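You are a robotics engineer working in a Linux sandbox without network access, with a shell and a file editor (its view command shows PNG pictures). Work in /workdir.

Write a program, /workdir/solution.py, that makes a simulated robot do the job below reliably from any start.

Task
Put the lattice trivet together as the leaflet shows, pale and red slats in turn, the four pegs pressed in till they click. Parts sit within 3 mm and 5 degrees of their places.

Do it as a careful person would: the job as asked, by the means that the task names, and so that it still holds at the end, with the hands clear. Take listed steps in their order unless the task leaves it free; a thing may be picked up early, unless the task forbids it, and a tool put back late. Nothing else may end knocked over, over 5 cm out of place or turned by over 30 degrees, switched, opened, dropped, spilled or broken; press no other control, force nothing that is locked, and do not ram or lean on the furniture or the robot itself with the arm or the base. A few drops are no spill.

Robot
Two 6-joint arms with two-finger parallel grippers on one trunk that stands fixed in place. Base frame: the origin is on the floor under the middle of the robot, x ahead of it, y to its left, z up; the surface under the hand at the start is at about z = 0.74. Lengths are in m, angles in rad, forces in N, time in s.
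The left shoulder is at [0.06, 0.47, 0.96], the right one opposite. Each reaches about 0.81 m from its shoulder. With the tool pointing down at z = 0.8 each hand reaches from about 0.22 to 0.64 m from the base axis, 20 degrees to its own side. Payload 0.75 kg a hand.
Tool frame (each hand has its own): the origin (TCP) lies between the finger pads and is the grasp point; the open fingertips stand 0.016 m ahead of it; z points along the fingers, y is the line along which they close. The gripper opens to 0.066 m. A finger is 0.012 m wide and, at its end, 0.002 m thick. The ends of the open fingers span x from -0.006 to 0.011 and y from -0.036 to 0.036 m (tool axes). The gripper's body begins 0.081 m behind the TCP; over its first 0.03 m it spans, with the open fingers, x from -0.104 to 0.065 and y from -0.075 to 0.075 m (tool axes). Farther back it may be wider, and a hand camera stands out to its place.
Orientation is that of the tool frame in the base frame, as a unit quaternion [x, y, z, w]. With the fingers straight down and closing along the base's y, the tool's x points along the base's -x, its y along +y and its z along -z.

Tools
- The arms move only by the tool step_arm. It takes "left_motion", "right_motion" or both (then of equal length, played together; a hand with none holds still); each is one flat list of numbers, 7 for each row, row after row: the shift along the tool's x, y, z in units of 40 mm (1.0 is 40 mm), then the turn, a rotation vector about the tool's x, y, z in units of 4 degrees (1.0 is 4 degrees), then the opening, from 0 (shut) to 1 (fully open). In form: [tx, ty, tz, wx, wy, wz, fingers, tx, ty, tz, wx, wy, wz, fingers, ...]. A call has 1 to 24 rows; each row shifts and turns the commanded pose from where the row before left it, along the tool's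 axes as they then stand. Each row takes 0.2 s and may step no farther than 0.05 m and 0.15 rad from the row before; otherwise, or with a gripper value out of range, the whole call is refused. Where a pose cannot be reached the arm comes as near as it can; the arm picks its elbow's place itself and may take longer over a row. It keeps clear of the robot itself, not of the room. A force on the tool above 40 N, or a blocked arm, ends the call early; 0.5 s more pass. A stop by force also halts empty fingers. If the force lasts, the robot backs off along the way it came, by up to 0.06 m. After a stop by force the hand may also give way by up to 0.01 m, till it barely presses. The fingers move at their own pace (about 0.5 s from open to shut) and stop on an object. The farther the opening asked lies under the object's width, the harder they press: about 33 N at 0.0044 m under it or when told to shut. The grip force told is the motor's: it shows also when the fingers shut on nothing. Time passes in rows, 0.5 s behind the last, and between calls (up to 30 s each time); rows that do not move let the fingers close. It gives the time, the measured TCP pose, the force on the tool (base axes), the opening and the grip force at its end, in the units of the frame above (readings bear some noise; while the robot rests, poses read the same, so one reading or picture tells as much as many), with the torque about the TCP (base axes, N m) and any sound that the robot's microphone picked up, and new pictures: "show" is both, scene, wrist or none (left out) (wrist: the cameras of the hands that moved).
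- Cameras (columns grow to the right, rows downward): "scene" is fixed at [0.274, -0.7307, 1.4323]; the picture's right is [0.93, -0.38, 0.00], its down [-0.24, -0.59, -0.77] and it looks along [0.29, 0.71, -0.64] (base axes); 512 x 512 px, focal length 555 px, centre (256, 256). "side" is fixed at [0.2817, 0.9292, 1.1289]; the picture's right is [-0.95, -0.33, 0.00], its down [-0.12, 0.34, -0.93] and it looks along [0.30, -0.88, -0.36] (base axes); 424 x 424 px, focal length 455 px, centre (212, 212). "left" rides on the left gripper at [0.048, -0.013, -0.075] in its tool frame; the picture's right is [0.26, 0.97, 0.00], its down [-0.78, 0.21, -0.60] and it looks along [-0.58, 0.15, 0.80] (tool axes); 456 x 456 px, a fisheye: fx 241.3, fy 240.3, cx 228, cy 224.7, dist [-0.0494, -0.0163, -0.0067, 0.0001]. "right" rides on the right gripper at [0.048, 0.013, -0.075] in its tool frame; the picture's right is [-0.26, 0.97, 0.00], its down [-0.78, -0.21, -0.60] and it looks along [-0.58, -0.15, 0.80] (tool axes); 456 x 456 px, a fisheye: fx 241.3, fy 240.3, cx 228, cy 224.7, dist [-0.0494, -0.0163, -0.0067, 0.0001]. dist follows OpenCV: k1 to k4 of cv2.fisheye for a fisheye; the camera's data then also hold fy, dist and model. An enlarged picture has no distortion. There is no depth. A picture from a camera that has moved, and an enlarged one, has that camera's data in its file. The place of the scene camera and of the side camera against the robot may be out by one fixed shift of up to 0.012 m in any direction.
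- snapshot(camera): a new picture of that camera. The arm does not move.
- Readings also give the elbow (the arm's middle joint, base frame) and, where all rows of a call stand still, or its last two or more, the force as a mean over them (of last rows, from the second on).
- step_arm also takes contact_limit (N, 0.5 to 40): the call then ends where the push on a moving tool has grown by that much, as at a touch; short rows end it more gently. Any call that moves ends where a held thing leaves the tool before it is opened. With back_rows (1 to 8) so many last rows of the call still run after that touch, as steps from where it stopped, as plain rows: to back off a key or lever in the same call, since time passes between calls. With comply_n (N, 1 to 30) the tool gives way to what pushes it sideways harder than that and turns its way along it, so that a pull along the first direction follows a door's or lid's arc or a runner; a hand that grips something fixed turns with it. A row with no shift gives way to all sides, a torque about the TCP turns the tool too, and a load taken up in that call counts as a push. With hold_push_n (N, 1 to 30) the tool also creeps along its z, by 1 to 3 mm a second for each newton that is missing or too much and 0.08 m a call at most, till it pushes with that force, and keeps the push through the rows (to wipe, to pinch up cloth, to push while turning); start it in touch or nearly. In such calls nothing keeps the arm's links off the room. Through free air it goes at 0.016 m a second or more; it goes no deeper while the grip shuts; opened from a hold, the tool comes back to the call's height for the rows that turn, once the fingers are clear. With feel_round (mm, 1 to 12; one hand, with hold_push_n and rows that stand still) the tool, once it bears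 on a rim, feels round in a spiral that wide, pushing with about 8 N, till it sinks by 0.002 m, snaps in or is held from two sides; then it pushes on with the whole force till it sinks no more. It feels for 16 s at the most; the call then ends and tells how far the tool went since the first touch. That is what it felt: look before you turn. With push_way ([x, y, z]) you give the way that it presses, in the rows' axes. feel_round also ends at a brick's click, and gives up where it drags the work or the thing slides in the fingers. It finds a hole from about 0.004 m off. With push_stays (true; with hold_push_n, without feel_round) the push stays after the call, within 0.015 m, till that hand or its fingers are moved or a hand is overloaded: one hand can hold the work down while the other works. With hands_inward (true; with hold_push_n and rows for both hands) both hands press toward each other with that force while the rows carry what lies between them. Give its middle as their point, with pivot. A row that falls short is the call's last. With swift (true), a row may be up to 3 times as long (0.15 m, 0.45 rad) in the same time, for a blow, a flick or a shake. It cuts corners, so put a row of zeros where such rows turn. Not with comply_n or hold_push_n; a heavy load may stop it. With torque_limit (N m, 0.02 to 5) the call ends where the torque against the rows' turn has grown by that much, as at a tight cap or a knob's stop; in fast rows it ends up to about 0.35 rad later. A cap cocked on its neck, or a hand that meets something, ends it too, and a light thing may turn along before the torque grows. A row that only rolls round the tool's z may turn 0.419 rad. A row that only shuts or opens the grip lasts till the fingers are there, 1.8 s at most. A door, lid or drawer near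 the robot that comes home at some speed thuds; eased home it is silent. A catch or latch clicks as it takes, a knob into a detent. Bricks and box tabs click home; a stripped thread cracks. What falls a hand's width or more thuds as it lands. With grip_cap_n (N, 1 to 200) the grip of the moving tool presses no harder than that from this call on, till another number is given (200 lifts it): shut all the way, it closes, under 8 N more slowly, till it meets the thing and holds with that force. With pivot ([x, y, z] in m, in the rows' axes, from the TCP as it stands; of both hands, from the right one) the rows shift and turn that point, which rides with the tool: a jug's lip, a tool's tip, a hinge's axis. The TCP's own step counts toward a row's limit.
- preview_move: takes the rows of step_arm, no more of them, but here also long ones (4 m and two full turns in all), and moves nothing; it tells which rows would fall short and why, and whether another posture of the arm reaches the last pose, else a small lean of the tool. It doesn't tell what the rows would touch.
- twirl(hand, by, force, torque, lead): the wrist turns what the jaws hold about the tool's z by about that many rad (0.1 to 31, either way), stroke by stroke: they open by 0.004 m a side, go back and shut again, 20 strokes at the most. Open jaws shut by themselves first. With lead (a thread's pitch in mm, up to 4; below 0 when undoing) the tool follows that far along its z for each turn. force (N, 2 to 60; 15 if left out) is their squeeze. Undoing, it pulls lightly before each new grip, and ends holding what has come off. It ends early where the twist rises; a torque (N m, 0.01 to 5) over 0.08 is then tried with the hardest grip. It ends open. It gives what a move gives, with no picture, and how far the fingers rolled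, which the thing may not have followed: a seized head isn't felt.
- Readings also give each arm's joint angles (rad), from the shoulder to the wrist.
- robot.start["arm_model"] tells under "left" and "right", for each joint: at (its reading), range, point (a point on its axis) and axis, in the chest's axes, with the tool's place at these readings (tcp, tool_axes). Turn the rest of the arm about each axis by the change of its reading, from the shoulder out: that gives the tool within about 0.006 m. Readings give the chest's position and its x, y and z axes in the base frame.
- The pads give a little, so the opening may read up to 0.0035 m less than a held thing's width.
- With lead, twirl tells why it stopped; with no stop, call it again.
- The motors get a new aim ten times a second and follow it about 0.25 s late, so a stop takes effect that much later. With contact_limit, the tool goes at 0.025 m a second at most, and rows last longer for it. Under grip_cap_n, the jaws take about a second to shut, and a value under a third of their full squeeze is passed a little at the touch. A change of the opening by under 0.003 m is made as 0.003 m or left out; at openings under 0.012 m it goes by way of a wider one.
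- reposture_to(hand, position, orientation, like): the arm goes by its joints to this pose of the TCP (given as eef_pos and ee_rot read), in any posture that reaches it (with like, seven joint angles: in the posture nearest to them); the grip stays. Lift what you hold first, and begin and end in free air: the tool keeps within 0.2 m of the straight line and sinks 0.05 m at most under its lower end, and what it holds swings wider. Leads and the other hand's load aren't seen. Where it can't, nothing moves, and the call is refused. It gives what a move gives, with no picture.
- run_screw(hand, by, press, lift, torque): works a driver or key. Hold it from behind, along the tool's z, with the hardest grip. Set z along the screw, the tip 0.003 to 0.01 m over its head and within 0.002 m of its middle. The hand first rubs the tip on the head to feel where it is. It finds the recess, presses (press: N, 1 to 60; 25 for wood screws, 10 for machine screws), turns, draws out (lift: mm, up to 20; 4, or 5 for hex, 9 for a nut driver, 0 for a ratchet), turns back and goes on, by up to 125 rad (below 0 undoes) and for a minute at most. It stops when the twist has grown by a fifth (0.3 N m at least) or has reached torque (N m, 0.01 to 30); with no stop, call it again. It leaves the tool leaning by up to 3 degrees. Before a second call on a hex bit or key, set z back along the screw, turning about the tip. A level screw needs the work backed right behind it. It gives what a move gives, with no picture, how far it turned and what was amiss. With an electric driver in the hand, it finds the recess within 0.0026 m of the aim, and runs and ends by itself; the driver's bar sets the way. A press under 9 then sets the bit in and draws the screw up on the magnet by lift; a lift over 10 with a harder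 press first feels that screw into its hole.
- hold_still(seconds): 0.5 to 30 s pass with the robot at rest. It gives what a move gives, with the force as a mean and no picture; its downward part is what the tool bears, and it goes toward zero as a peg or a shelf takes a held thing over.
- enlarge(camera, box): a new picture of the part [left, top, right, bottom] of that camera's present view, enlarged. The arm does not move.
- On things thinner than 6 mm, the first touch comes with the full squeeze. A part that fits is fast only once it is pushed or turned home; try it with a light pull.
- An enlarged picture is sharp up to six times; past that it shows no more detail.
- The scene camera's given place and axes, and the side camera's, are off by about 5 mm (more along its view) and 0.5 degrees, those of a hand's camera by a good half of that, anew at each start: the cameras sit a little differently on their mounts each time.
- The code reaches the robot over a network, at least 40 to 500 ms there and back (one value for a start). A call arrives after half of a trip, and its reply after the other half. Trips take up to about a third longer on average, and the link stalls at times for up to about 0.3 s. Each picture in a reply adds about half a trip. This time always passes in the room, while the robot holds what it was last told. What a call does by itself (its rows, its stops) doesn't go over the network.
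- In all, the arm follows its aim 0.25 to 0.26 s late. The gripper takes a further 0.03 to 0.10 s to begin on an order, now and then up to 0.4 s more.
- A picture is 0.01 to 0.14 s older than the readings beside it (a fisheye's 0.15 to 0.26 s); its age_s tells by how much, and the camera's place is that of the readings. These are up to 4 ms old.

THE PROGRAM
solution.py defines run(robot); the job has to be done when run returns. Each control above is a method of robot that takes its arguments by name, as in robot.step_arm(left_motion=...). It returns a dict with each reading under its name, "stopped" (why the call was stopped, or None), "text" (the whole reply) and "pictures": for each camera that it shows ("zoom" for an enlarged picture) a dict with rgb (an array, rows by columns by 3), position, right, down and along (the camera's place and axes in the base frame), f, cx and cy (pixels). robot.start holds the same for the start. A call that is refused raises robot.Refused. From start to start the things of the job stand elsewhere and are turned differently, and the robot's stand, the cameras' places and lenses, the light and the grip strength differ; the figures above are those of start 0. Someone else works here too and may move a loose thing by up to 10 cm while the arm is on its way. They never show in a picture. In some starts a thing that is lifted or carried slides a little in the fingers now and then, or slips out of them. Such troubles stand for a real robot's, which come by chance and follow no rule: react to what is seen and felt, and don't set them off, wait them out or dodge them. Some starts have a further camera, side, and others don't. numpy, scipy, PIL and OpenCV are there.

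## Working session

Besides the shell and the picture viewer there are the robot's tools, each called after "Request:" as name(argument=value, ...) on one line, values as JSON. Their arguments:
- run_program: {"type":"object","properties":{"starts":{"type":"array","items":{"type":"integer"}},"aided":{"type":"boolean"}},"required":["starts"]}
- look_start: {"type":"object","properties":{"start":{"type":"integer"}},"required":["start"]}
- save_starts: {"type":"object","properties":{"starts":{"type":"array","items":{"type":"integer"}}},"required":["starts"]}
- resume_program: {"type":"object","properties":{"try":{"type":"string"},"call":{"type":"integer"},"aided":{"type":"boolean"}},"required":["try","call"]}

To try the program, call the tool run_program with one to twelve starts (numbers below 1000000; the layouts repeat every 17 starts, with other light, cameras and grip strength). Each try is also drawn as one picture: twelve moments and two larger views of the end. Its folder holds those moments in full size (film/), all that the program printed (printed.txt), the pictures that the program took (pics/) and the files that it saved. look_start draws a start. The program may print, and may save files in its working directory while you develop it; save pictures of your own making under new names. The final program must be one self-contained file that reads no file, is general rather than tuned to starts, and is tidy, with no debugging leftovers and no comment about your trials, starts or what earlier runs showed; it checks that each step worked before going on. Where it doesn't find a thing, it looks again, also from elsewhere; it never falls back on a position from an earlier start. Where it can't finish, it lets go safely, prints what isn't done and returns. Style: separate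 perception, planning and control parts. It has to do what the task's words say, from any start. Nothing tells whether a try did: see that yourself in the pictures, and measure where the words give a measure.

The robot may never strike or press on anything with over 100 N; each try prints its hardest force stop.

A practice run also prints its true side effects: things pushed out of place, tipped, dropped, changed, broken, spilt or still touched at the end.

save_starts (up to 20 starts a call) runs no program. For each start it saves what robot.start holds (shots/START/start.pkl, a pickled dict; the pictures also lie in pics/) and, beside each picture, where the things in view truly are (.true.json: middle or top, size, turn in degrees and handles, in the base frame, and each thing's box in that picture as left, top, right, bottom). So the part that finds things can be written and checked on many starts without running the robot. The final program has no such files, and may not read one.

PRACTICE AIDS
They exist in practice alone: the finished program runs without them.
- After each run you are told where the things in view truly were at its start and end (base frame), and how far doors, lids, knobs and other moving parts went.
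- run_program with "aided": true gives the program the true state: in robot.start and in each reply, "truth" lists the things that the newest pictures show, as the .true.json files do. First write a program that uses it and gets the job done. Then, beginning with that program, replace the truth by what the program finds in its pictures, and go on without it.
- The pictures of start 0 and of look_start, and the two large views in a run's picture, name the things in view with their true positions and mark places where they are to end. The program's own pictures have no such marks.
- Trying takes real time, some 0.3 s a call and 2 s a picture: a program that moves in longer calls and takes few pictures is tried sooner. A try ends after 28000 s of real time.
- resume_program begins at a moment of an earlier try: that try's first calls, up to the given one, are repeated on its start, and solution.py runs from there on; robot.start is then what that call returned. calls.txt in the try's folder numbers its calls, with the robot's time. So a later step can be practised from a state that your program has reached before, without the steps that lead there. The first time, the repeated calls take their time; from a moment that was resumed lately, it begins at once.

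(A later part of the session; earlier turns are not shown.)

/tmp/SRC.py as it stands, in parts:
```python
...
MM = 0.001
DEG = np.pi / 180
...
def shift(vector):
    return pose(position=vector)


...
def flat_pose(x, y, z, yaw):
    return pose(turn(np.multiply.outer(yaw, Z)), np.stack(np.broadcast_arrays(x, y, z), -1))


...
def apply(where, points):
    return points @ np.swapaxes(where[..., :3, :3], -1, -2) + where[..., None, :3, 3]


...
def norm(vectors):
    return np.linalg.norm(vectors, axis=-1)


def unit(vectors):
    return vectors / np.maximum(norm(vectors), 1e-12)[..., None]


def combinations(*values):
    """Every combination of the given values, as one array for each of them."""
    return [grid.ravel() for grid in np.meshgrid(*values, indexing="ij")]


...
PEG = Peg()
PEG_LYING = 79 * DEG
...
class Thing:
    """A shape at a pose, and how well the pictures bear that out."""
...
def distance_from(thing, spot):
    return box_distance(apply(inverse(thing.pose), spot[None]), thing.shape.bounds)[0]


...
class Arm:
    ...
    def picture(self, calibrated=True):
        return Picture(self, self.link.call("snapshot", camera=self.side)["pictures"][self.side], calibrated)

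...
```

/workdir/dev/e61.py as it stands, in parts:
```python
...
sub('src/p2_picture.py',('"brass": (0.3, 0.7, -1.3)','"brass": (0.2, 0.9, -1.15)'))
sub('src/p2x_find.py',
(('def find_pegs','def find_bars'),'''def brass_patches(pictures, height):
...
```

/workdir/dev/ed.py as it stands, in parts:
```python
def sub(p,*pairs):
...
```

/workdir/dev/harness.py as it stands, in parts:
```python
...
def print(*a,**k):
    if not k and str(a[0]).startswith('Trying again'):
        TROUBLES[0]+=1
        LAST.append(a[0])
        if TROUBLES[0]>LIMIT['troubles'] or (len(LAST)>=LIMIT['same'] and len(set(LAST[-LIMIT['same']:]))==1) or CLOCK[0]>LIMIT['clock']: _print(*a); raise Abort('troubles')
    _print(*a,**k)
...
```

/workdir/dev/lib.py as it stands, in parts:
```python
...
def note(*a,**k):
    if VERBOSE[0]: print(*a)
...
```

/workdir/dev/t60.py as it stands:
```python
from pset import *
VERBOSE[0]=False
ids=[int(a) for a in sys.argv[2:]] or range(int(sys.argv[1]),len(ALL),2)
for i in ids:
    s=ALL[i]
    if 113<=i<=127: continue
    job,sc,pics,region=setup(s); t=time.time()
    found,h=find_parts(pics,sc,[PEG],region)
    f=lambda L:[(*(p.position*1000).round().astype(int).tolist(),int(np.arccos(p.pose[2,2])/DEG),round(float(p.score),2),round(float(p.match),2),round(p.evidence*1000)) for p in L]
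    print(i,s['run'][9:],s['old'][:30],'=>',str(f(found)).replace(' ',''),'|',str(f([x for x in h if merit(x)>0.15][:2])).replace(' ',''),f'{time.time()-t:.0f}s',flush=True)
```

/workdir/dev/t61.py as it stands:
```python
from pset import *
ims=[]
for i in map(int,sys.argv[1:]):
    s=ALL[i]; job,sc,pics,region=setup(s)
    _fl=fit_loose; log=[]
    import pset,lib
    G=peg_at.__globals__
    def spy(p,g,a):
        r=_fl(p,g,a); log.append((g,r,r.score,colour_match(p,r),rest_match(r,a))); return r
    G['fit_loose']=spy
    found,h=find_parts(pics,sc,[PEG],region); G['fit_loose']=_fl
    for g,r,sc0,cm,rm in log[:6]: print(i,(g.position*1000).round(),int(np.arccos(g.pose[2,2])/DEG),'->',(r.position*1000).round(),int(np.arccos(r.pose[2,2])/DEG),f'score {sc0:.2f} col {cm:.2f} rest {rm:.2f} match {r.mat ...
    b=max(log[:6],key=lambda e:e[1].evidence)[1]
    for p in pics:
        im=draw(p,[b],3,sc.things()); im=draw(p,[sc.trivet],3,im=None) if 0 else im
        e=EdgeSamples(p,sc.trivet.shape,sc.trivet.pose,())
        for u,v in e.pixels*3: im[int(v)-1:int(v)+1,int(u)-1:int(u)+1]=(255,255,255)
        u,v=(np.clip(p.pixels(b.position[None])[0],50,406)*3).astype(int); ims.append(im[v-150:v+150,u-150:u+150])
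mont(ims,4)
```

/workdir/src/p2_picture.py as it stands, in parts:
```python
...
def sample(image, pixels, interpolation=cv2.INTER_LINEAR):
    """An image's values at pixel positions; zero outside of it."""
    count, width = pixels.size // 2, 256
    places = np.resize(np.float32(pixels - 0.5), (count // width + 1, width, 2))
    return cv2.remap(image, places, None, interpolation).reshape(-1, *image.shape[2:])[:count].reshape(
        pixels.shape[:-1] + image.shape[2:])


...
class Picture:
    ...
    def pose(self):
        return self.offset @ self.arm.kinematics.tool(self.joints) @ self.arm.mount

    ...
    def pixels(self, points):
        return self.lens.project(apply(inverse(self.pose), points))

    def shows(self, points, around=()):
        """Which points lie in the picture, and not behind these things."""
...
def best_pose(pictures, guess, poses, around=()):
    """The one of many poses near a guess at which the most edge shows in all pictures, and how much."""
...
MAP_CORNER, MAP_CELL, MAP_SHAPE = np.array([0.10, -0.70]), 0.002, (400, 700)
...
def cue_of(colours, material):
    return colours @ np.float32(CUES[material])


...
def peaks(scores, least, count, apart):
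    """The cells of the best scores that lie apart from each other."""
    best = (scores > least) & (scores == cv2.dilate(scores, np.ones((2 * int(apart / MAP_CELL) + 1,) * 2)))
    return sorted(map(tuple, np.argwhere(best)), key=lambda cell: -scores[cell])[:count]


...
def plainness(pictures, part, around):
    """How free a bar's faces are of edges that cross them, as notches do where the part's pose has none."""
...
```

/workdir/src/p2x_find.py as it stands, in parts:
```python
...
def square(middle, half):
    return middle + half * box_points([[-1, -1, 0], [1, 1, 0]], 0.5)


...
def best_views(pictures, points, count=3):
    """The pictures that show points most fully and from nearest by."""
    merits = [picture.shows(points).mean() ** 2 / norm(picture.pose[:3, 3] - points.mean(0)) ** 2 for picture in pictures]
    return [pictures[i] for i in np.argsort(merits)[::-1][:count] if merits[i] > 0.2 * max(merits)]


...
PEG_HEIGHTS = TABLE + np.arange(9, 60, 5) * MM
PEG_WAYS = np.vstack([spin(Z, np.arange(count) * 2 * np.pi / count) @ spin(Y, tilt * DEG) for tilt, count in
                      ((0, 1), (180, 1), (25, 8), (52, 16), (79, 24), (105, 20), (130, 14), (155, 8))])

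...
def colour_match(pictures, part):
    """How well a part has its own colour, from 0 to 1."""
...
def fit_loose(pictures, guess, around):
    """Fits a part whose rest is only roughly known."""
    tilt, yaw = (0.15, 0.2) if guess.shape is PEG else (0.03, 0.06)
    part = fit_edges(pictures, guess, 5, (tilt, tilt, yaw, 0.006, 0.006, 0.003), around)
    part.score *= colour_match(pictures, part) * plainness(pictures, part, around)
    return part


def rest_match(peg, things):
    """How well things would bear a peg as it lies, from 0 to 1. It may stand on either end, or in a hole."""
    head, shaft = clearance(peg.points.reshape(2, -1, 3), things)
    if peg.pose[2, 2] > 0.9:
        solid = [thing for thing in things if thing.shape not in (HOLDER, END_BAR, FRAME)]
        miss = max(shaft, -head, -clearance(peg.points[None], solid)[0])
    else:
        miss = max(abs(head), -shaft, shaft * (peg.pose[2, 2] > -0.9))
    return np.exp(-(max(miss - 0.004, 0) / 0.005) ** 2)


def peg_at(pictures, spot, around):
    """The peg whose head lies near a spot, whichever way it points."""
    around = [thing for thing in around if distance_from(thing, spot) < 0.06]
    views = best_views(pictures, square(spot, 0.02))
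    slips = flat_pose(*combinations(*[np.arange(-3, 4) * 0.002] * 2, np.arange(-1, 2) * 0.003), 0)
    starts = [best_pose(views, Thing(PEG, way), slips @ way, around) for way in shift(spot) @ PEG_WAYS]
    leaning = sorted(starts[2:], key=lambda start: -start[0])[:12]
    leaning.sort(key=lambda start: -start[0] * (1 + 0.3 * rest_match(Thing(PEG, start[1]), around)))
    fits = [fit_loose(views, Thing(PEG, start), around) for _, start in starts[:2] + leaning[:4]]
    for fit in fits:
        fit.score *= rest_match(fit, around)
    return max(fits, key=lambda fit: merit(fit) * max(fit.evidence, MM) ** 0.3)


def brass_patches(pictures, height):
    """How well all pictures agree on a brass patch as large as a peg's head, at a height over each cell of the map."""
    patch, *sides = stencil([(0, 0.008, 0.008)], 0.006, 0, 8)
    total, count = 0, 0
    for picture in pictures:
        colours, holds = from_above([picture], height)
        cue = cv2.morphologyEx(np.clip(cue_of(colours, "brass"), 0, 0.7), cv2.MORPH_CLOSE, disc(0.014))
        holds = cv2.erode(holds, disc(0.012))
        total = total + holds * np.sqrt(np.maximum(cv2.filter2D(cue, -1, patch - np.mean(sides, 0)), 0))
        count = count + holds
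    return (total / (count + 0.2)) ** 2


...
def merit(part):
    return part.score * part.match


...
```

View /workdir/pics/m.png

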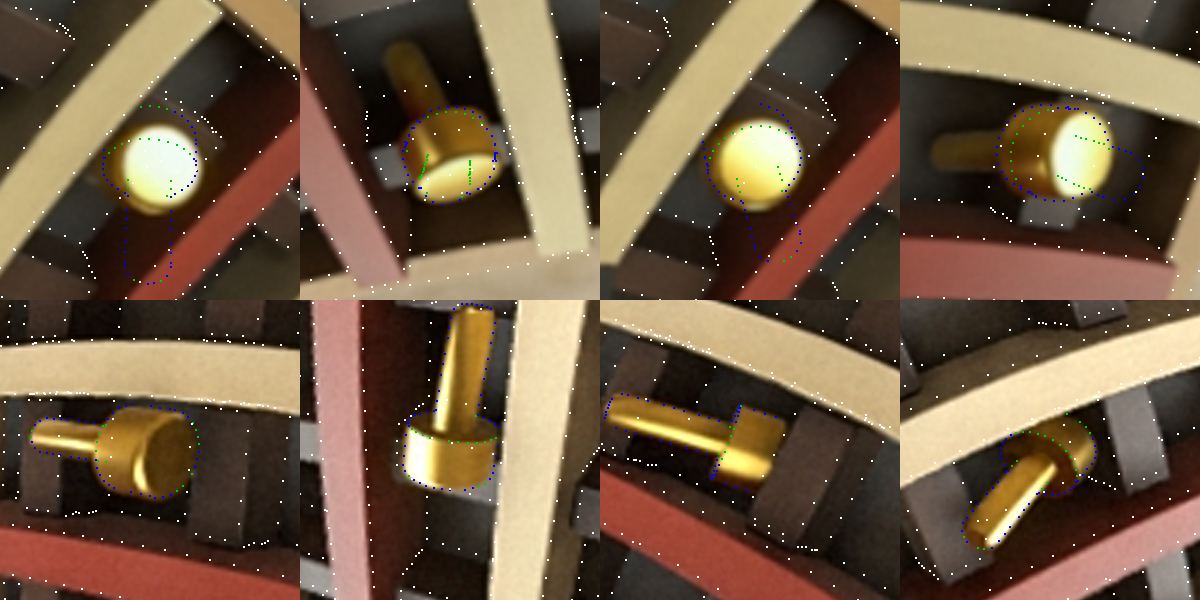

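```bash
cd /workdir/dev; cat > e62.py <<'EOF'
from ed import sub
sub('src/p2x_find.py',
("""    part.score *= colour_match(pictures, part) * plainness(pictures, part, around)
""","""    groups = [[picture] for picture in pictures] if guess.shape is PEG else [pictures]
    part.score *= max(colour_match(group, part) for group in groups) * plainness(pictures, part, around)
"""),
(('def peg_at','def brass_patches'),'''def brass_along_shaft(picture, peg, around):
    """How long a stretch of a peg's shaft shows brass beside its head, less the stretch that doesn't."""
    points, eye = apply(peg, np.outer(np.arange(8, 30, 3), -MM * Z)), picture.pose[:3, 3]
    beside = norm(np.cross(unit(points - eye), peg[:3, 3] - eye)) > 0.011
    cues = sample(picture.cues["brass"], picture.pixels(points)) - cue_of(picture.arm.table_colour, "brass")
    return 3 * MM * np.clip(cues / 0.3 - 1, -1, 1) @ (beside & picture.shows(points, around))


def peg_at(pictures, spot, around):
    """The peg whose head lies near a spot, whichever way it points."""
    around = [thing for thing in around if distance_from(thing, spot) < 0.06]
    views = best_views(pictures, square(spot, 0.02))
    slips = flat_pose(*combinations(*[np.arange(-3, 4) * 0.002] * 2, np.arange(-1, 2) * 0.003), 0)
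    scores, starts = zip(*[best_pose(views, Thing(PEG, way), slips @ way, around) for way in shift(spot) @ PEG_WAYS])
    scores = [score + sum(brass_along_shaft(view, start, around) for view in views)
              + 0.01 * rest_match(Thing(PEG, start), around) for score, start in zip(scores, starts)]
    fits = [fit_loose(views, Thing(PEG, starts[i]), around) for i in {0, 1, *np.argsort(scores)[-4:]}]
    for fit in fits:
        fit.score *= rest_match(fit, around)
    return max(fits, key=lambda fit: merit(fit) * max(fit.evidence, MM) ** 0.3)


'''))
EOF
python3 e62.py; export OMP_NUM_THREADS=1 OPENBLAS_NUM_THREADS=1;  python3 t60.py 0 > /tmp/a.txt & python3 t60.py 1 > /tmp/b.txt; wait; sort -n /tmp/a.txt /tmp/b.txt | sed 's/\.,/,/g; s/\.\]/]/g; s/0\.\([0-9]\)/.\1/g; s/ | \[\]//; s/ [0-9]*s$//' | tr -d '[]' | cut -c1-130
```

```text
0 17 402,430,750,78,.82,.77 => (402,430,749,79,.84,.77,101)
1 17 660,436,749,76,.54,.74 => (661,436,748,158,.62,.61,58)
2 17 722,419,749,77,.6,.77 => (722,419,749,77,.65,.77,69)
3 17 517,397,783,2,.6,.73 => (517,397,783,3,.64,.73,25)
4 17 518,398,783,1,.76,.81 => (518,398,783,2,.83,.82,29) | (447,411,746,177,.8,.66,11),(446,393,745,102,.24,.77,7)
5 17 518,397,783,2,.55,.79 => (537,359,746,75,.82,.8,7) | (518,397,783,5,.6,.8,28)
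6 17  => (418,261,781,0,.79,.8,70)
7 17 454,384,760,81,.66,.67 => (418,261,781,0,.85,.86,82)
8 17  => 
9 17  => 
10 17  => 
11 17  => (418,261,781,0,.79,.83,69)
12 17  => (418,261,782,0,.8,.8,68)
13 17  => 
14 20 644,433,751,98,.64,.82 => (644,433,750,98,.65,.83,91) | (716,403,764,39,.49,.5,17)
15 20 369,380,750,103,.78,.8 => (369,380,750,104,.8,.81,99) | (440,395,772,8,.39,.57,19)
16 20 521,391,784,1,.56,.78 => (522,391,784,2,.6,.78,28) | (542,407,753,80,.49,.63,17)
17 20  => (266,94,797,14,.72,.79,54) | (291,94,749,160,.7,.69,21)
18 20 244,74,752,123,.54,.65 => (265,93,796,20,.78,.74,50) | (259,-37,773,2,.41,.59,16),(235,-61,755,102,.32,.61,3)
19 20  => 
20 20  => (266,94,797,8,.82,.84,54) | (292,101,762,133,.44,.47,13),(222,5,769,74,.28,.57,15)
21 20 728,393,750,77,.58,.77 => (728,393,750,77,.59,.77,60)
22 20  =>  | (709,-465,756,74,.35,.54,28)
23 20  =>  | (295,91,747,157,.38,.55,11)
24 20  => 
25 20  => 
26 20 705,-619,751,83,.49,.5 =>  | (704,-618,753,83,.43,.5,33),(734,-594,746,106,.32,.58,51)
27 20 533,10,745,177,.6,.59 =>  | (508,23,787,1,.35,.56,23)
28 20  =>  | (523,-17,761,128,.39,.53,26),(511,39,799,8,.45,.46,14)
29 20 498,-104,777,110,.6,.6 => (518,-41,760,122,.53,.65,32) | (532,34,753,149,.51,.56,22),(504,27,789,4,.5,.54,23)
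30 20  =>  | (522,-41,802,2,.37,.56,30),(485,-142,752,77,.38,.5,30)
31 20  => 
32 20  => 
33 20  =>  | (570,-5,771,1,.43,.51,21)
34 20  => 
35 20 266,92,781,176,.49,.56 => (191,108,769,28,.86,.73,18) | (288,94,751,129,.53,.4,6)
36 20 266,92,781,168,.51,.58 => (190,104,765,89,.78,.66,20) | (296,81,770,4,.42,.47,10)
37 22 524,340,784,1,.69,.82 => (524,340,784,2,.71,.84,34)
38 22 543,426,751,77,.75,.78 => (543,426,752,76,.76,.78,80)
39 22 694,385,751,78,.9,.86 => (693,385,751,78,.9,.86,109)
40 22 694,384,751,78,.91,.88 => (694,384,751,77,.91,.87,111) | (650,352,746,97,.61,.6,15)
41 22 694,384,751,77,.89,.83 => (694,384,751,77,.89,.84,106) | (652,349,744,103,.57,.61,15)
42 22  =>  | (713,-537,751,170,.46,.4,12)
43 22 375,284,750,78,.84,.85 => (375,284,750,78,.85,.86,121) | (383,229,745,99,.49,.55,39),(390,352,745,109,.39,.49,28)
44 22 375,284,751,78,.79,.75 => (375,284,751,78,.83,.74,107) | (385,211,752,99,.63,.6,14),(392,351,744,100,.42,.54,25)
45 24 485,338,750,77,.71,.73 => (485,338,750,77,.71,.72,75)
46 24 546,345,751,76,.75,.79 => (546,345,752,75,.76,.79,77)
47 24 592,55,750,78,.89,.8 => (592,55,750,77,.9,.79,104)
48 24  => (492,-176,796,17,.78,.8,49) | (488,-139,762,125,.38,.59,17),(514,-194,768,82,.36,.56,15)
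49 24  => (492,-177,796,10,.8,.77,51) | (499,-36,760,133,.47,.56,20),(487,-122,775,10,.38,.57,21)
50 24 739,300,751,77,.61,.7 => (739,300,751,78,.61,.66,59)
51 24 739,300,751,78,.59,.76 => (739,300,751,78,.59,.75,77)
52 24 739,300,751,77,.65,.74 => (739,300,752,78,.59,.76,71) | (607,311,749,108,.39,.65,18),(649,276,778,1,.45,.48,13)
53 24  => (651,311,751,78,.61,.85,13) | (651,289,754,153,.23,.74,12)
54 24 739,300,750,79,.55,.69 => (740,300,749,80,.56,.68,67)
55 24 747,295,752,74,.59,.74 => (747,295,752,74,.59,.75,72)
56 24 747,295,751,78,.67,.73 => (747,295,751,77,.67,.72,66) | (617,309,747,135,.51,.65,9)
57 24 748,295,751,79,.58,.75 => (748,295,750,79,.59,.76,72)
58 24 793,292,752,77,.65,.76 => (793,292,752,77,.65,.76,89)
59 24 793,292,751,77,.77,.78 => (793,292,751,77,.77,.77,91) | (640,299,751,174,.36,.84,8)
60 24 653,310,745,175,.67,.5 => (646,312,751,102,.48,.78,7) | (650,289,754,155,.27,.76,14)
61 24 792,291,752,79,.69,.79 => (792,291,751,80,.68,.77,89)
62 24 794,292,751,78,.77,.78 => (793,292,752,78,.77,.79,104)
63 24 793,291,751,78,.79,.81 => (793,291,752,77,.8,.83,108)
64 24 793,291,752,77,.79,.8 => (793,291,752,78,.79,.79,108)
65 25 408,443,759,78,.7,.8 => (408,443,759,78,.73,.8,94)
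66 25 661,511,750,76,.54,.59 => (661,511,750,75,.54,.6,61) | (700,461,750,134,.37,.51,20)
67 25 649,402,760,78,.62,.79 => (649,401,760,78,.62,.79,69) | (644,470,783,10,.41,.54,19)
68 25 688,442,760,78,.67,.84 => (687,443,750,98,.56,.59,27) | (653,485,777,18,.36,.55,22)
69 28 406,299,760,77,.72,.76 => (406,299,760,73,.67,.75,74) | (440,348,751,171,.44,.65,36)
70 28 576,438,750,75,.6,.71 => (576,438,750,75,.65,.7,55)
71 28 549,107,751,100,.69,.7 => (549,107,751,100,.71,.78,81)
72 28 706,416,751,76,.54,.72 => (706,416,751,76,.58,.7,53)
73 29 378,353,750,75,.77,.74 => (377,353,749,78,.82,.83,91)
74 29 543,400,750,76,.66,.81 => (543,400,750,76,.66,.81,69)
75 29 663,396,751,80,.59,.65 => (663,396,750,84,.62,.66,67)
76 29 717,307,760,77,.91,.87 => (717,307,760,78,.92,.87,119)
77 29  => (431,-122,754,127,.56,.65,22)
78 29  => 
79 29  => (364,27,753,159,.56,.54,25) | (400,135,744,167,.48,.51,12),(393,7,758,72,.48,.58,12)
80 29  => (404,82,746,176,.7,.5,4) | (373,27,773,27,.53,.65,45)
81 29 403,65,755,82,.57,.61 =>  | (373,26,773,5,.4,.58,17)
82 29  => (397,1,752,130,.56,.57,5) | (402,134,744,165,.41,.42,6)
83 29  => 
84 29  =>  | (426,-103,756,154,.36,.55,14)
85 29  =>  | (417,-14,754,131,.34,.5,11),(373,26,770,172,.34,.47,27)
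86 29  => (369,29,756,167,.48,.6,10) | (394,33,770,135,.38,.45,10)
87 30 407,386,761,76,.77,.79 => (407,386,761,76,.74,.79,90)
88 30 589,440,752,78,.71,.8 => (589,440,752,78,.72,.8,77)
89 30 682,400,762,77,.57,.65 => (682,400,762,77,.67,.77,80)
90 30  => (335,40,772,83,.57,.57,40)
91 30  => (336,36,777,81,.56,.56,54) | (275,16,803,10,.31,.56,37),(501,-34,784,70,.47,.32,3)
92 30 541,424,749,81,.76,.7 => (542,425,750,80,.79,.72,55) | (478,410,755,79,.37,.56,26)
93 30  => (339,37,764,103,.6,.62,38)
94 30 535,432,752,76,.87,.83 => (535,432,752,77,.89,.83,107) | (525,389,751,179,.34,.73,5)
95 30 535,431,751,76,.85,.79 => (535,431,751,78,.86,.81,95)
96 30 535,432,751,79,.81,.76 => (535,432,751,79,.82,.77,83) | (466,408,752,82,.41,.68,18)
97 30  => 
98 30 337,32,756,115,.53,.54 => (339,35,774,81,.53,.7,66)
99 30 337,31,755,114,.51,.54 => (339,35,773,82,.68,.75,72)
100 30  => (339,35,774,80,.55,.69,61)
101 30  => 
102 30  => (339,35,774,80,.58,.72,69)
103 30  =>  | (291,24,763,97,.34,.54,13)
104 30  => (323,30,773,6,.41,.67,20) | (279,16,767,68,.34,.44,14)
105 30 336,33,757,114,.53,.55 => (339,35,774,80,.51,.65,60)
106 30  => (339,28,755,121,.56,.66,55)
107 30  =>  | (338,30,757,114,.46,.56,43),(370,-76,769,98,.35,.59,45)
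108 31 393,305,759,78,.71,.75 => (393,305,759,78,.7,.75,71)
109 31 540,418,749,76,.61,.65 => (539,418,749,76,.65,.66,44)
110 31 650,384,750,80,.85,.83 => (650,384,750,79,.87,.85,109)
111 31 515,345,783,1,.67,.81 => (515,345,783,1,.69,.83,30)
112 31 515,346,783,3,.69,.79 => (515,346,783,4,.8,.79,27)
128 31 650,384,750,79,.82,.79 => (650,384,750,78,.86,.78,103)
129 31 513,348,784,1,.68,.83 => (513,348,784,2,.78,.83,31) | (531,364,754,152,.54,.63,25)
130 32 689,-62,757,79,.48,.63 => 
131 32 393,346,750,76,.66,.8 => (393,346,750,76,.66,.79,65) | (429,345,745,145,.29,.51,31)
132 32 678,453,750,82,.56,.66 => (678,453,750,86,.56,.66,47) | (718,395,751,132,.44,.58,8)
133 32 678,453,750,82,.57,.76 => (678,453,750,82,.58,.77,67)
134 32 568,399,784,1,.63,.73 => (568,399,784,2,.63,.73,32)
135 32  => (418,261,772,0,.67,.73,55)
136 32 481,393,755,178,.72,.7 => (419,261,772,0,.76,.82,75) | (478,389,760,171,.41,.65,12)
137 32  => 
138 32  => 
139 32  => 
140 32 716,393,762,76,.54,.71 => (716,393,761,63,.58,.65,36)
141 32 359,177,750,77,.79,.76 => (359,177,750,78,.81,.78,80)
142 32 359,177,749,76,.87,.76 => (404,259,770,1,.73,.77,67) | (359,177,749,76,.87,.77,90),(511,146,790,45,.5,.58,18)
143 32  => (404,260,772,1,.73,.73,59)
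144 32 360,177,750,77,.82,.8 => (360,177,750,78,.83,.81,86)
145 32  => (404,260,772,0,.72,.75,62)
146 32  => (405,260,772,1,.72,.75,55)
147 32 409,261,748,82,.53,.54 => (405,260,772,1,.72,.78,58)
148 32 403,252,752,89,.58,.52 => (404,260,772,2,.68,.73,52)
149 32 410,261,749,77,.64,.55 => (404,260,772,1,.71,.78,62)
150 32 410,258,746,71,.66,.59 =>  | (405,253,756,68,.52,.49,22)
151 32 378,271,750,78,.55,.77 => (378,271,750,79,.52,.76,44)
152 32 378,271,751,77,.51,.75 => (378,271,751,79,.57,.78,40)
153 33 380,315,756,65,.66,.71 => (380,315,757,63,.82,.77,82)
154 33 542,434,751,76,.63,.77 => (542,434,751,77,.71,.76,81) | (484,408,751,77,.52,.53,10)
155 33 681,433,748,179,.87,.8 => (681,433,748,179,.9,.87,113) | (683,360,790,23,.43,.53,10)
156 33 695,314,762,78,.89,.89 => (695,314,762,78,.9,.89,106)
```

```bash
cd /workdir/dev; python3 t61.py 1 68 140 5 35 53 | cut -c1-170
```

```text
spots [(660, 436, 749, 0.37), (712, 424, 759, 0.21), (612, 426, 789, 0.09)]
1 [660. 436. 752.] 0 -> [661. 436. 750.] 3 score 0.62 col 1.00 rest 0.00 match 0.65 ev 46
1 [662. 436. 746.] 180 -> [661. 436. 748.] 170 score 0.57 col 1.00 rest 1.00 match 0.49 ev 31
1 [662. 436. 746.] 154 -> [661. 436. 748.] 158 score 0.62 col 1.00 rest 1.00 match 0.61 ev 58
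1 [662. 436. 749.] 154 -> [661. 436. 749.] 159 score 0.61 col 1.00 rest 1.00 match 0.58 ev 48
1 [662. 436. 749.] 154 -> [661. 436. 749.] 160 score 0.60 col 1.00 rest 1.00 match 0.54 ev 43
1 [718. 420. 756.] 0 -> [723. 420. 750.] 5 score 0.70 col 1.00 rest 0.00 match 0.80 ev 43
spots [(656, 486, 774, 0.33), (688, 444, 754, 0.3)]
68 [654. 484. 774.] 0 -> [653. 485. 777.] 18 score 0.36 col 1.00 rest 1.00 match 0.55 ev 22
68 [654. 484. 771.] 180 -> [654. 485. 772.] 176 score 0.25 col 1.00 rest 0.05 match 0.51 ev 27
68 [654. 492. 771.] 79 -> [656. 493. 768.] 72 score 0.29 col 1.00 rest 0.69 match 0.44 ev 15
68 [656. 492. 771.] 24 -> [655. 492. 768.] 31 score 0.39 col 1.00 rest 0.84 match 0.50 ev 25
68 [654. 484. 771.] 24 -> [653. 485. 775.] 17 score 0.34 col 1.00 rest 1.00 match 0.53 ev 24
68 [652. 480. 771.] 79 -> [654. 481. 770.] 68 score 0.33 col 0.53 rest 0.24 match 0.56 ev 22
spots [(718, 392, 764, 0.34), (658, 424, 789, 0.1)]
140 [716. 394. 761.] 0 -> [717. 394. 760.] 7 score 0.57 col 1.00 rest 0.12 match 0.71 ev 25
140 [716. 394. 761.] 180 -> [717. 393. 759.] 165 score 0.41 col 1.00 rest 1.00 match 0.48 ev 21
140 [716. 394. 761.] 79 -> [716. 393. 761.] 63 score 0.57 col 1.00 rest 0.99 match 0.64 ev 37
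140 [716. 392. 761.] 79 -> [716. 393. 761.] 63 score 0.59 col 1.00 rest 0.99 match 0.65 ev 36
140 [718. 394. 761.] 130 -> [718. 394. 760.] 131 score 0.43 col 1.00 rest 1.00 match 0.49 ev 22
140 [716. 394. 761.] 130 -> [717. 394. 760.] 127 score 0.41 col 1.00 rest 0.69 match 0.47 ev 24
spots [(518, 398, 779, 0.31), (532, 358, 749, 0.1)]
5 [518. 398. 782.] 0 -> [518. 397. 783.] 5 score 0.60 col 1.00 rest 1.00 match 0.80 ev 28
5 [518. 398. 782.] 180 -> [518. 397. 782.] 176 score 0.41 col 1.00 rest 1.00 match 0.48 ev 23
5 [524. 398. 779.] 130 -> [523. 398. 778.] 137 score 0.40 col 1.00 rest 0.24 match 0.42 ev 13
5 [524. 400. 776.] 130 -> [521. 402. 772.] 140 score 0.42 col 0.13 rest 0.06 match 0.42 ev 8
5 [522. 392. 779.] 130 -> [518. 397. 783.] 127 score 0.49 col 1.00 rest 0.90 match 0.47 ev 28
5 [520. 398. 779.] 154 -> [521. 397. 776.] 156 score 0.33 col 1.00 rest 0.13 match 0.41 ev 5
spots [(200, 104, 769, 0.16), (288, 94, 749, 0.14), (280, 36, 774, 0.13), (304, 46, 789, 0.13), (294, 70, 799, 0.12)]
35 [194. 110. 772.] 0 -> [192. 109. 771.] 6 score 0.37 col 1.00 rest 1.00 match 0.50 ev 13
35 [200. 108. 766.] 180 -> [192. 109. 769.] 175 score 0.60 col 1.00 rest 0.98 match 0.55 ev 12
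35 [200. 100. 769.] 24 -> [191. 108. 769.] 28 score 0.86 col 1.00 rest 1.00 match 0.73 ev 18
35 [194. 110. 772.] 24 -> [192. 109. 771.] 29 score 0.00 col 0.00 rest 1.00 match 0.57 ev 14
35 [196. 110. 772.] 51 -> [195. 111. 772.] 51 score 0.47 col 0.87 rest 0.84 match 0.62 ev 14
35 [198.  98. 772.] 51 -> [192. 107. 771.] 50 score 0.60 col 1.00 rest 1.00 match 0.62 ev 7
spots [(720, 290, 774, 0.25), (646, 286, 754, 0.1), (652, 312, 754, 0.09)]
53 [718. 292. 771.] 0 -> [724. 294. 773.] 25 score 0.37 col 0.00 rest 0.06 match 0.38 ev 3
53 [714. 290. 771.] 180 -> [724. 295. 763.] 173 score 0.25 col 1.00 rest 1.00 match 0.41 ev 7
53 [724. 296. 771.] 24 -> [724. 294. 768.] 35 score 0.51 col 0.00 rest 0.49 match 0.50 ev 17
53 [724. 294. 771.] 24 -> [724. 294. 768.] 32 score 0.55 col 0.73 rest 0.46 match 0.55 ev 22
53 [720. 292. 771.] 51 -> [724. 294. 767.] 45 score 0.60 col 0.00 rest 0.61 match 0.55 ev 22
53 [724. 292. 771.] 51 -> [724. 293. 767.] 44 score 0.58 col 0.45 rest 0.61 match 0.54 ev 20
```

View /workdir/pics/m.png

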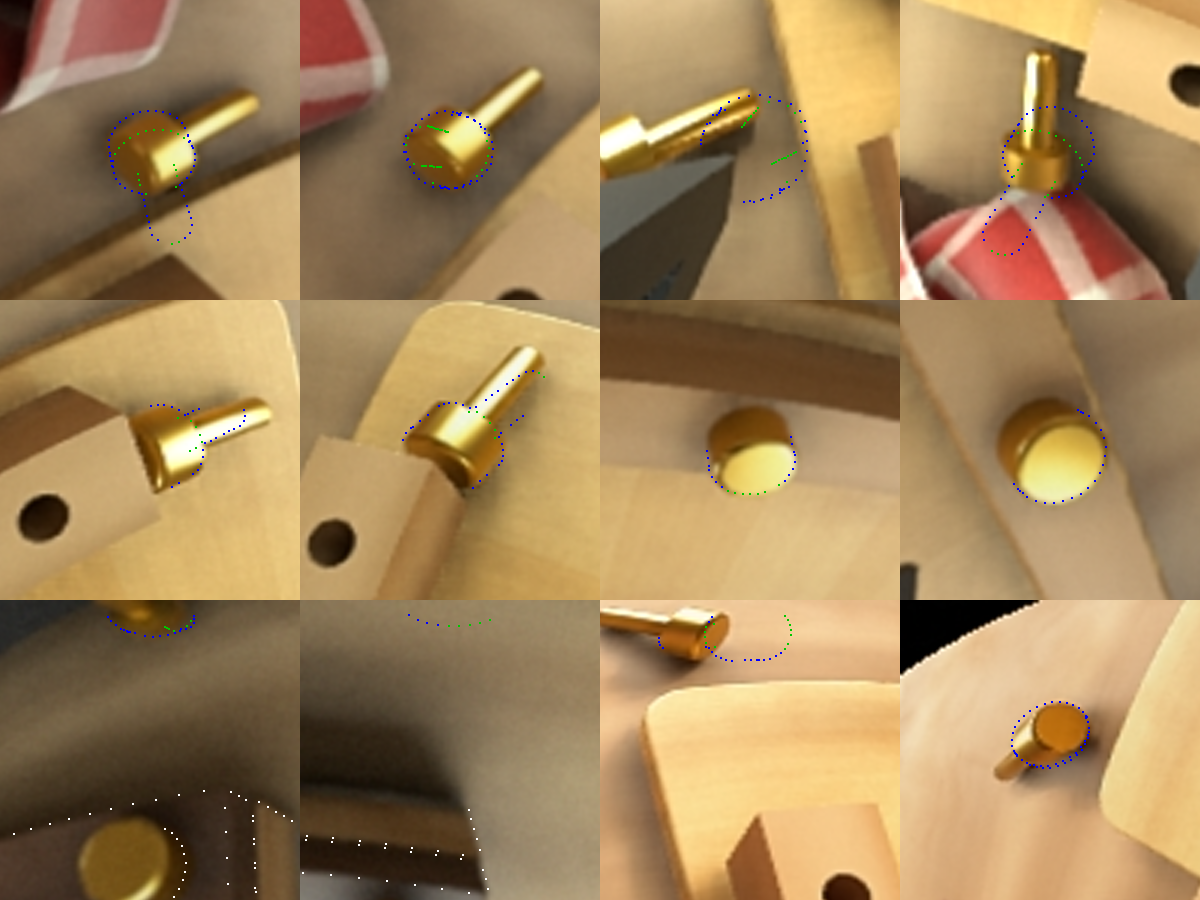

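```bash
cd /workdir/dev; cat > e63.py <<'EOF'
from ed import sub
sub('src/p2x_find.py',
("shaft * (peg.pose[2, 2] > -0.9))","shaft * (peg.pose[2, 2] > -0.98))"),
("""    cues = sample(picture.cues["brass"], picture.pixels(points)) - cue_of(picture.arm.table_colour, "brass")
    return 3 * MM * np.clip(cues / 0.3 - 1, -1, 1) @ (beside & picture.shows(points, around))
""","""    across = np.outer([-3, 0, 3], unit(np.cross(peg[:3, 2], peg[:3, 3] - eye))) * MM
    cues = sample(picture.cues["brass"], picture.pixels(points + across[:, None])).max(0)
    brass = np.clip((cues - cue_of(picture.arm.table_colour, "brass")) / 0.35 - 1, -1, 1)
    return 3 * MM * brass @ (beside & picture.shows(points, around))
"""),
("np.arange(-1, 2) * 0.003), 0)","np.arange(-2, 3) * 0.003), 0)"),
("""    fits = [fit_loose(views, Thing(PEG, starts[i]), around) for i in {0, 1, *np.argsort(scores)[-4:]}]
    for fit in fits:
        fit.score *= rest_match(fit, around)
""","""    order = np.argsort(scores)
    lying = order[np.isclose(PEG_WAYS[order, 2, 2], np.cos(PEG_LYING))]
    fits = [fit_loose(views, Thing(PEG, starts[i]), around) for i in {0, 1, *order[-3:], *lying[-2:]}]
    for fit in fits:
        fit.score *= rest_match(fit, around) * np.clip(fit.evidence / 0.025, 0, 1)
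"""),
("(79, 24)","(PEG_LYING / DEG, 24)"),
("""(25, 8), (52, 16), (PEG_LYING / DEG, 24), (105, 20), (130, 14), (155, 8))])""","""(25, 8), (52, 18), (PEG_LYING / DEG, 24), (105, 20), (130, 14), (155, 8))])"""),
)
EOF
python3 e63.py; cat > t63.py <<'EOF'
import sys,re
rows=[l for f in ('/tmp/a.txt','/tmp/b.txt') for l in open(f)]
rows.sort(key=lambda l:int(l.split()[0]))
for l in rows:
    a,b=l.split('=>'); new,hu=b.split('|')
    old=[float(x) for x in re.findall(r'-?\d+\.?\d*',a.split(None,2)[2])][:4]
    nw=[float(x) for x in re.findall(r'-?\d+\.?\d*',new)]
    same=(not old and not nw) or (old and len(nw)==7 and max(abs(x-y) for x,y in zip(old[:3],nw))<3 and abs(old[3]-nw[3])<8 and nw[4]*nw[5]>0.36)
    strong=[h for h in re.findall(r'\((.*?)\)',hu) if float(h.split(',')[4])*float(h.split(',')[5])>0.24]
    if not same or strong: print(re.sub(r'[\[\]]|\.(?=[,\]])','',a+'=>'+new+' | '+str(strong).replace("'",'')).replace('0.','.')[:130])
EOF
export OMP_NUM_THREADS=1 OPENBLAS_NUM_THREADS=1;  python3 t60.py 0 > /tmp/a.txt & python3 t60.py 1 > /tmp/b.txt; wait; python3 t63.py
```

```text
6 17  => (418,261,781,0,.79,.8,70)  | 
7 17 454,384,760,81,.66,.67 => (418,261,781,0,.85,.86,82)  | 
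11 17  => (418,261,781,0,.79,.83,70)  | 
12 17  => (418,261,782,0,.8,.8,68)  | 
17 20  => (266,94,797,14,.72,.79,54)  | 291,94,749,160,.58,.69,21
18 20 244,74,752,123,.54,.65 => (265,93,797,8,.75,.77,49)  | 
20 20  => (266,94,797,11,.82,.86,60)  | 224,2,765,89,.56,.59,24
26 20 705,-619,751,83,.49,.5 =>   | 704,-618,754,71,.49,.53,26
27 20 533,10,745,177,.6,.59 =>   | 
29 20 498,-104,777,110,.6,.6 => (531,34,752,142,.62,.65,23)  | 504,27,789,4,.46,.54,23
35 20 266,92,781,176,.49,.56 =>   | 
36 20 266,92,781,168,.51,.58 => (190,104,765,89,.63,.66,20)  | 
44 22 375,284,751,78,.79,.75 => (375,284,751,78,.82,.74,106)  | 388,215,749,82,.54,.69,21
48 24  => (492,-176,796,17,.78,.8,49)  | 
49 24  => (492,-177,796,10,.8,.77,51)  | 504,-56,777,96,.51,.53,44
53 24  =>   | 651,311,751,78,.31,.85,13
60 24 653,310,745,175,.67,.5 =>   | 
66 25 661,511,750,76,.54,.59 => (661,511,750,75,.54,.6,61)  | 
69 28 406,299,760,77,.72,.76 => (406,299,760,73,.66,.76,72)  | 440,348,751,171,.44,.65,36
79 29  => (364,27,753,161,.59,.54,23)  | 
80 29  => (373,28,774,26,.53,.66,46)  | 
81 29 403,65,755,82,.57,.61 =>   | 
90 30  => (335,40,772,83,.57,.57,40)  | 
91 30  => (336,36,777,81,.56,.56,54)  | 
92 30 541,424,749,81,.76,.7 => (542,425,750,80,.79,.72,55)  | 468,408,753,81,.39,.69,24
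93 30  => (337,37,774,79,.62,.68,56)  | 
98 30 337,32,756,115,.53,.54 => (339,35,774,81,.53,.7,66)  | 
99 30 337,31,755,114,.51,.54 => (339,35,773,82,.68,.75,72)  | 
100 30  => (339,35,774,80,.53,.69,59)  | 
102 30  => (339,35,774,80,.59,.73,69)  | 
105 30 336,33,757,114,.53,.55 => (339,35,774,80,.52,.64,60)  | 
106 30  => (339,28,755,121,.55,.66,55)  | 
107 30  => (338,30,756,115,.49,.56,48)  | 
129 31 513,348,784,1,.68,.83 => (513,348,784,2,.78,.83,31)  | 531,364,754,152,.54,.63,25
130 32 689,-62,757,79,.48,.63 =>   | 
133 32 678,453,750,82,.57,.76 => (712,396,757,84,.77,.8,26)  | 678,453,750,82,.58,.77,67
135 32  => (418,261,773,0,.67,.73,55)  | 
136 32 481,393,755,178,.72,.7 => (419,261,772,0,.76,.82,75)  | 
140 32 716,393,762,76,.54,.71 => (716,393,761,63,.58,.65,36)  | 
142 32 359,177,749,76,.87,.76 => (404,259,771,1,.73,.78,68)  | 359,177,749,76,.87,.77,90
143 32  => (404,260,772,1,.73,.74,60)  | 
145 32  => (404,260,772,0,.72,.75,62)  | 
146 32  => (405,260,772,1,.72,.75,55)  | 
147 32 409,261,748,82,.53,.54 => (405,260,772,1,.72,.78,59)  | 
148 32 403,252,752,89,.58,.52 => (404,260,772,2,.68,.73,52)  | 
149 32 410,261,749,77,.64,.55 => (404,260,772,1,.71,.78,62)  | 
150 32 410,258,746,71,.66,.59 => (404,260,772,0,.69,.7,55)  | 
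```

```bash
cd /workdir; sed -n '/^def fit_loose/,/^def find_bars/p' src/p2x_find.py
```

```text
def fit_loose(pictures, guess, around):
    """Fits a part whose rest is only roughly known."""
    tilt, yaw = (0.15, 0.2) if guess.shape is PEG else (0.03, 0.06)
    part = fit_edges(pictures, guess, 5, (tilt, tilt, yaw, 0.006, 0.006, 0.003), around)
    groups = [[picture] for picture in pictures] if guess.shape is PEG else [pictures]
    part.score *= max(colour_match(group, part) for group in groups) * plainness(pictures, part, around)
    return part


def rest_match(peg, things):
    """How well things would bear a peg as it lies, from 0 to 1. It may stand on either end, or in a hole."""
    head, shaft = clearance(peg.points.reshape(2, -1, 3), things)
    if peg.pose[2, 2] > 0.9:
        solid = [thing for thing in things if thing.shape not in (HOLDER, END_BAR, FRAME)]
        miss = max(shaft, -head, -clearance(peg.points[None], solid)[0])
    else:
        miss = max(abs(head), -shaft, shaft * (peg.pose[2, 2] > -0.98))
    return np.exp(-(max(miss - 0.004, 0) / 0.005) ** 2)


def brass_along_shaft(picture, peg, around):
    """How long a stretch of a peg's shaft shows brass beside its head, less the stretch that doesn't."""
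    points, eye = apply(peg, np.outer(np.arange(8, 30, 3), -MM * Z)), picture.pose[:3, 3]
    beside = norm(np.cross(unit(points - eye), peg[:3, 3] - eye)) > 0.011
    across = np.outer([-3, 0, 3], unit(np.cross(peg[:3, 2], peg[:3, 3] - eye))) * MM
    cues = sample(picture.cues["brass"], picture.pixels(points + across[:, None])).max(0)
    brass = np.clip((cues - cue_of(picture.arm.table_colour, "brass")) / 0.35 - 1, -1, 1)
    return 3 * MM * brass @ (beside & picture.shows(points, around))


def peg_at(pictures, spot, around):
    """The peg whose head lies near a spot, whichever way it points."""
    around = [thing for thing in around if distance_from(thing, spot) < 0.06]
    views = best_views(pictures, square(spot, 0.02))
    slips = flat_pose(*combinations(*[np.arange(-3, 4) * 0.002] * 2, np.arange(-2, 3) * 0.003), 0)
    scores, starts = zip(*[best_pose(views, Thing(PEG, way), slips @ way, around) for way in shift(spot) @ PEG_WAYS])
    scores = [score + sum(brass_along_shaft(view, start, around) for view in views)
              + 0.01 * rest_match(Thing(PEG, start), around) for score, start in zip(scores, starts)]
    order = np.argsort(scores)
    lying = order[np.isclose(PEG_WAYS[order, 2, 2], np.cos(PEG_LYING))]
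    fits = [fit_loose(views, Thing(PEG, starts[i]), around) for i in {0, 1, *order[-3:], *lying[-2:]}]
    for fit in fits:
        fit.score *= rest_match(fit, around) * np.clip(fit.evidence / 0.025, 0, 1)
    return max(fits, key=lambda fit: merit(fit) * max(fit.evidence, MM) ** 0.3)


def brass_patches(pictures, height):
    """How well all pictures agree on a brass patch as large as a peg's head, at a height over each cell of the map."""
    patch, *sides = stencil([(0, 0.008, 0.008)], 0.006, 0, 8)
    total, count = 0, 0
    for picture in pictures:
        colours, holds = from_above([picture], height)
        cue = cv2.morphologyEx(np.clip(cue_of(colours, "brass"), 0, 0.7), cv2.MORPH_CLOSE, disc(0.014))
        holds = cv2.erode(holds, disc(0.012))
        total = total + holds * np.sqrt(np.maximum(cv2.filter2D(cue, -1, patch - np.mean(sides, 0)), 0))
        count = count + holds
    return (total / (count + 0.2)) ** 2


def find_pegs(pictures, holds, around, count):
    """Pegs at any height and slant."""
    scores = np.array([brass_patches(pictures, height) for height in PEG_HEIGHTS]) * holds
    heads = [np.r_[MAP_CORNER + np.multiply(cell, MAP_CELL), PEG_HEIGHTS[np.argmax(scores[:, cell[0], cell[1]])]]
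             for cell in peaks(scores.max(0), 0.08, count + 7, 0.012)]
    heads = [head for head in heads if all(norm(head - peg.position) > 0.016 for peg in around if peg.shape is PEG)]
    note('spots', [(*(s * 1000).astype(int).tolist(), round(float(scores.max(0)[tuple(np.round((s[:2] - MAP_CORNER) / MAP_CELL).astype(int))]), 2)) for s in heads])
    return [peg_at(pictures, head, around) for head in heads[:count + 3]]


def find_bars(shape, pictures, cue, holds, supports, around, count):
```

```bash
cd /workdir/dev; cat > e64.py <<'EOF'
from ed import sub
sub('src/p2x_find.py',
('''def fit_loose(pictures, guess, around):
    """Fits a part whose rest is only roughly known."""
    tilt, yaw = (0.15, 0.2) if guess.shape is PEG else (0.03, 0.06)
''','''def fit_loose(pictures, guess, around, tilt=0.03, yaw=0.06):
    """Fits a part whose rest is only roughly known."""
'''),
("""    else:
        miss = max(abs(head), -shaft, shaft * (peg.pose[2, 2] > -0.98))
""","""    else:
        miss = max(abs(head), 1.5 * abs(head - shaft) * (peg.pose[2, 2] > -0.98))
"""),
("""    fits = [fit_loose(views, Thing(PEG, starts[i]), around) for i in {0, 1, *order[-3:], *lying[-2:]}]
""","""    fits = [fit_loose(views, Thing(PEG, starts[i]), around, tilt, 0.2)
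            for tilt, ways in ((0.15, {0, *order[-3:]}), (0.03, [1, *lying[-2:]])) for i in ways]
"""),
("fit.evidence / 0.025","fit.evidence / 0.028"),
(('def find_pegs','def find_bars'),'''def find_pegs(pictures, holds, around, count):
    """Pegs at any height and slant, apart from those among the things around."""
    scores, pegs = np.dstack([brass_patches(pictures, height) * holds for height in PEG_HEIGHTS]), []
    known = [thing.position for thing in around if thing.shape is PEG]
    for cell in peaks(scores.max(2), 0.08, count + 7, 0.012):
        head = np.r_[MAP_CORNER + np.multiply(cell, MAP_CELL), PEG_HEIGHTS[np.argmax(scores[cell])]]
        if len(pegs) < count + 3 and all(norm(head - other) > 0.016 for other in known):
            pegs.append(peg_at(pictures, head, around))
            pegs[-1].score *= min(scores[cell].max() / 0.2, 1) ** 0.5
            note('spot', head * 1000, float(scores[cell].max()), merit(pegs[-1]))
    return pegs


'''))
EOF
python3 e64.py; export OMP_NUM_THREADS=1 OPENBLAS_NUM_THREADS=1;  python3 t60.py 0 > /tmp/a.txt & python3 t60.py 1 > /tmp/b.txt; wait; python3 t63.py | grep -v "^1[34][0-9] 32.*26[01],77\|^[0-9]* 17.*418,26"; ls t5*.py t4*.py | tr '\n' ' '; grep -l "survey" *.py | tr '\n' ' '
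```

```text
17 20  => (266,94,797,14,.72,.79,54)  | 291,94,749,160,.45,.69,21
18 20 244,74,752,123,.54,.65 => (265,93,797,8,.75,.77,49)  | 224,-29,793,3,.55,.75,23
20 20  => (266,94,797,11,.82,.86,60)  | 
26 20 705,-619,751,83,.49,.5 =>   | 704,-618,753,83,.49,.5,33
27 20 533,10,745,177,.6,.59 =>   | 
29 20 498,-104,777,110,.6,.6 => (531,34,752,142,.5,.65,23)  | 
35 20 266,92,781,176,.49,.56 =>   | 
36 20 266,92,781,168,.51,.58 =>   | 
44 22 375,284,751,78,.79,.75 => (375,284,751,78,.82,.74,106)  | 388,215,749,82,.37,.69,21
48 24  => (492,-176,796,17,.78,.8,49)  | 
49 24  => (492,-177,796,10,.8,.77,51)  | 
60 24 653,310,745,175,.67,.5 =>   | 
66 25 661,511,750,76,.54,.59 => (661,511,750,77,.55,.59,58)  | 700,458,748,78,.44,.61,26
80 29  => (373,28,774,26,.53,.66,46)  | 
81 29 403,65,755,82,.57,.61 =>   | 
90 30  => (337,38,774,80,.53,.6,42)  | 
91 30  => (336,37,777,79,.55,.57,54)  | 
93 30  => (337,37,774,79,.63,.67,56)  | 
98 30 337,32,756,115,.53,.54 => (339,35,774,81,.53,.7,66)  | 
99 30 337,31,755,114,.51,.54 => (339,35,773,82,.68,.75,72)  | 327,19,753,78,.52,.48,26
100 30  => (339,35,774,80,.53,.69,59)  | 
102 30  => (339,35,774,80,.59,.73,69)  | 
105 30 336,33,757,114,.53,.55 => (339,35,774,80,.52,.64,60)  | 
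106 30  => (339,28,755,121,.55,.66,55)  | 
107 30  => (338,30,756,115,.49,.56,48)  | 
129 31 513,348,784,1,.68,.83 => (513,348,784,2,.78,.83,31)  | 531,364,754,152,.39,.63,25
130 32 689,-62,757,79,.48,.63 =>   | 
133 32 678,453,750,82,.57,.76 => (712,396,757,84,.62,.8,26)  | 678,453,750,82,.58,.77,67
140 32 716,393,762,76,.54,.71 => (716,393,761,63,.59,.65,36)  | 
142 32 359,177,749,76,.87,.76 => (404,259,771,1,.73,.78,68)  | 359,177,749,76,.87,.77,90
150 32 410,258,746,71,.66,.59 => (404,260,772,0,.69,.7,55)  | 
152 32 378,271,751,77,.51,.75 => (378,271,751,81,.44,.77,36)  | 
t4.py t5.py t50.py t51.py t52.py c1.py c2.py d1.py d2.py d3.py d4.py d5.py e4.py e5.py f1.py f2.py f7.py g6.py g7.py r1.py v1.py 
```

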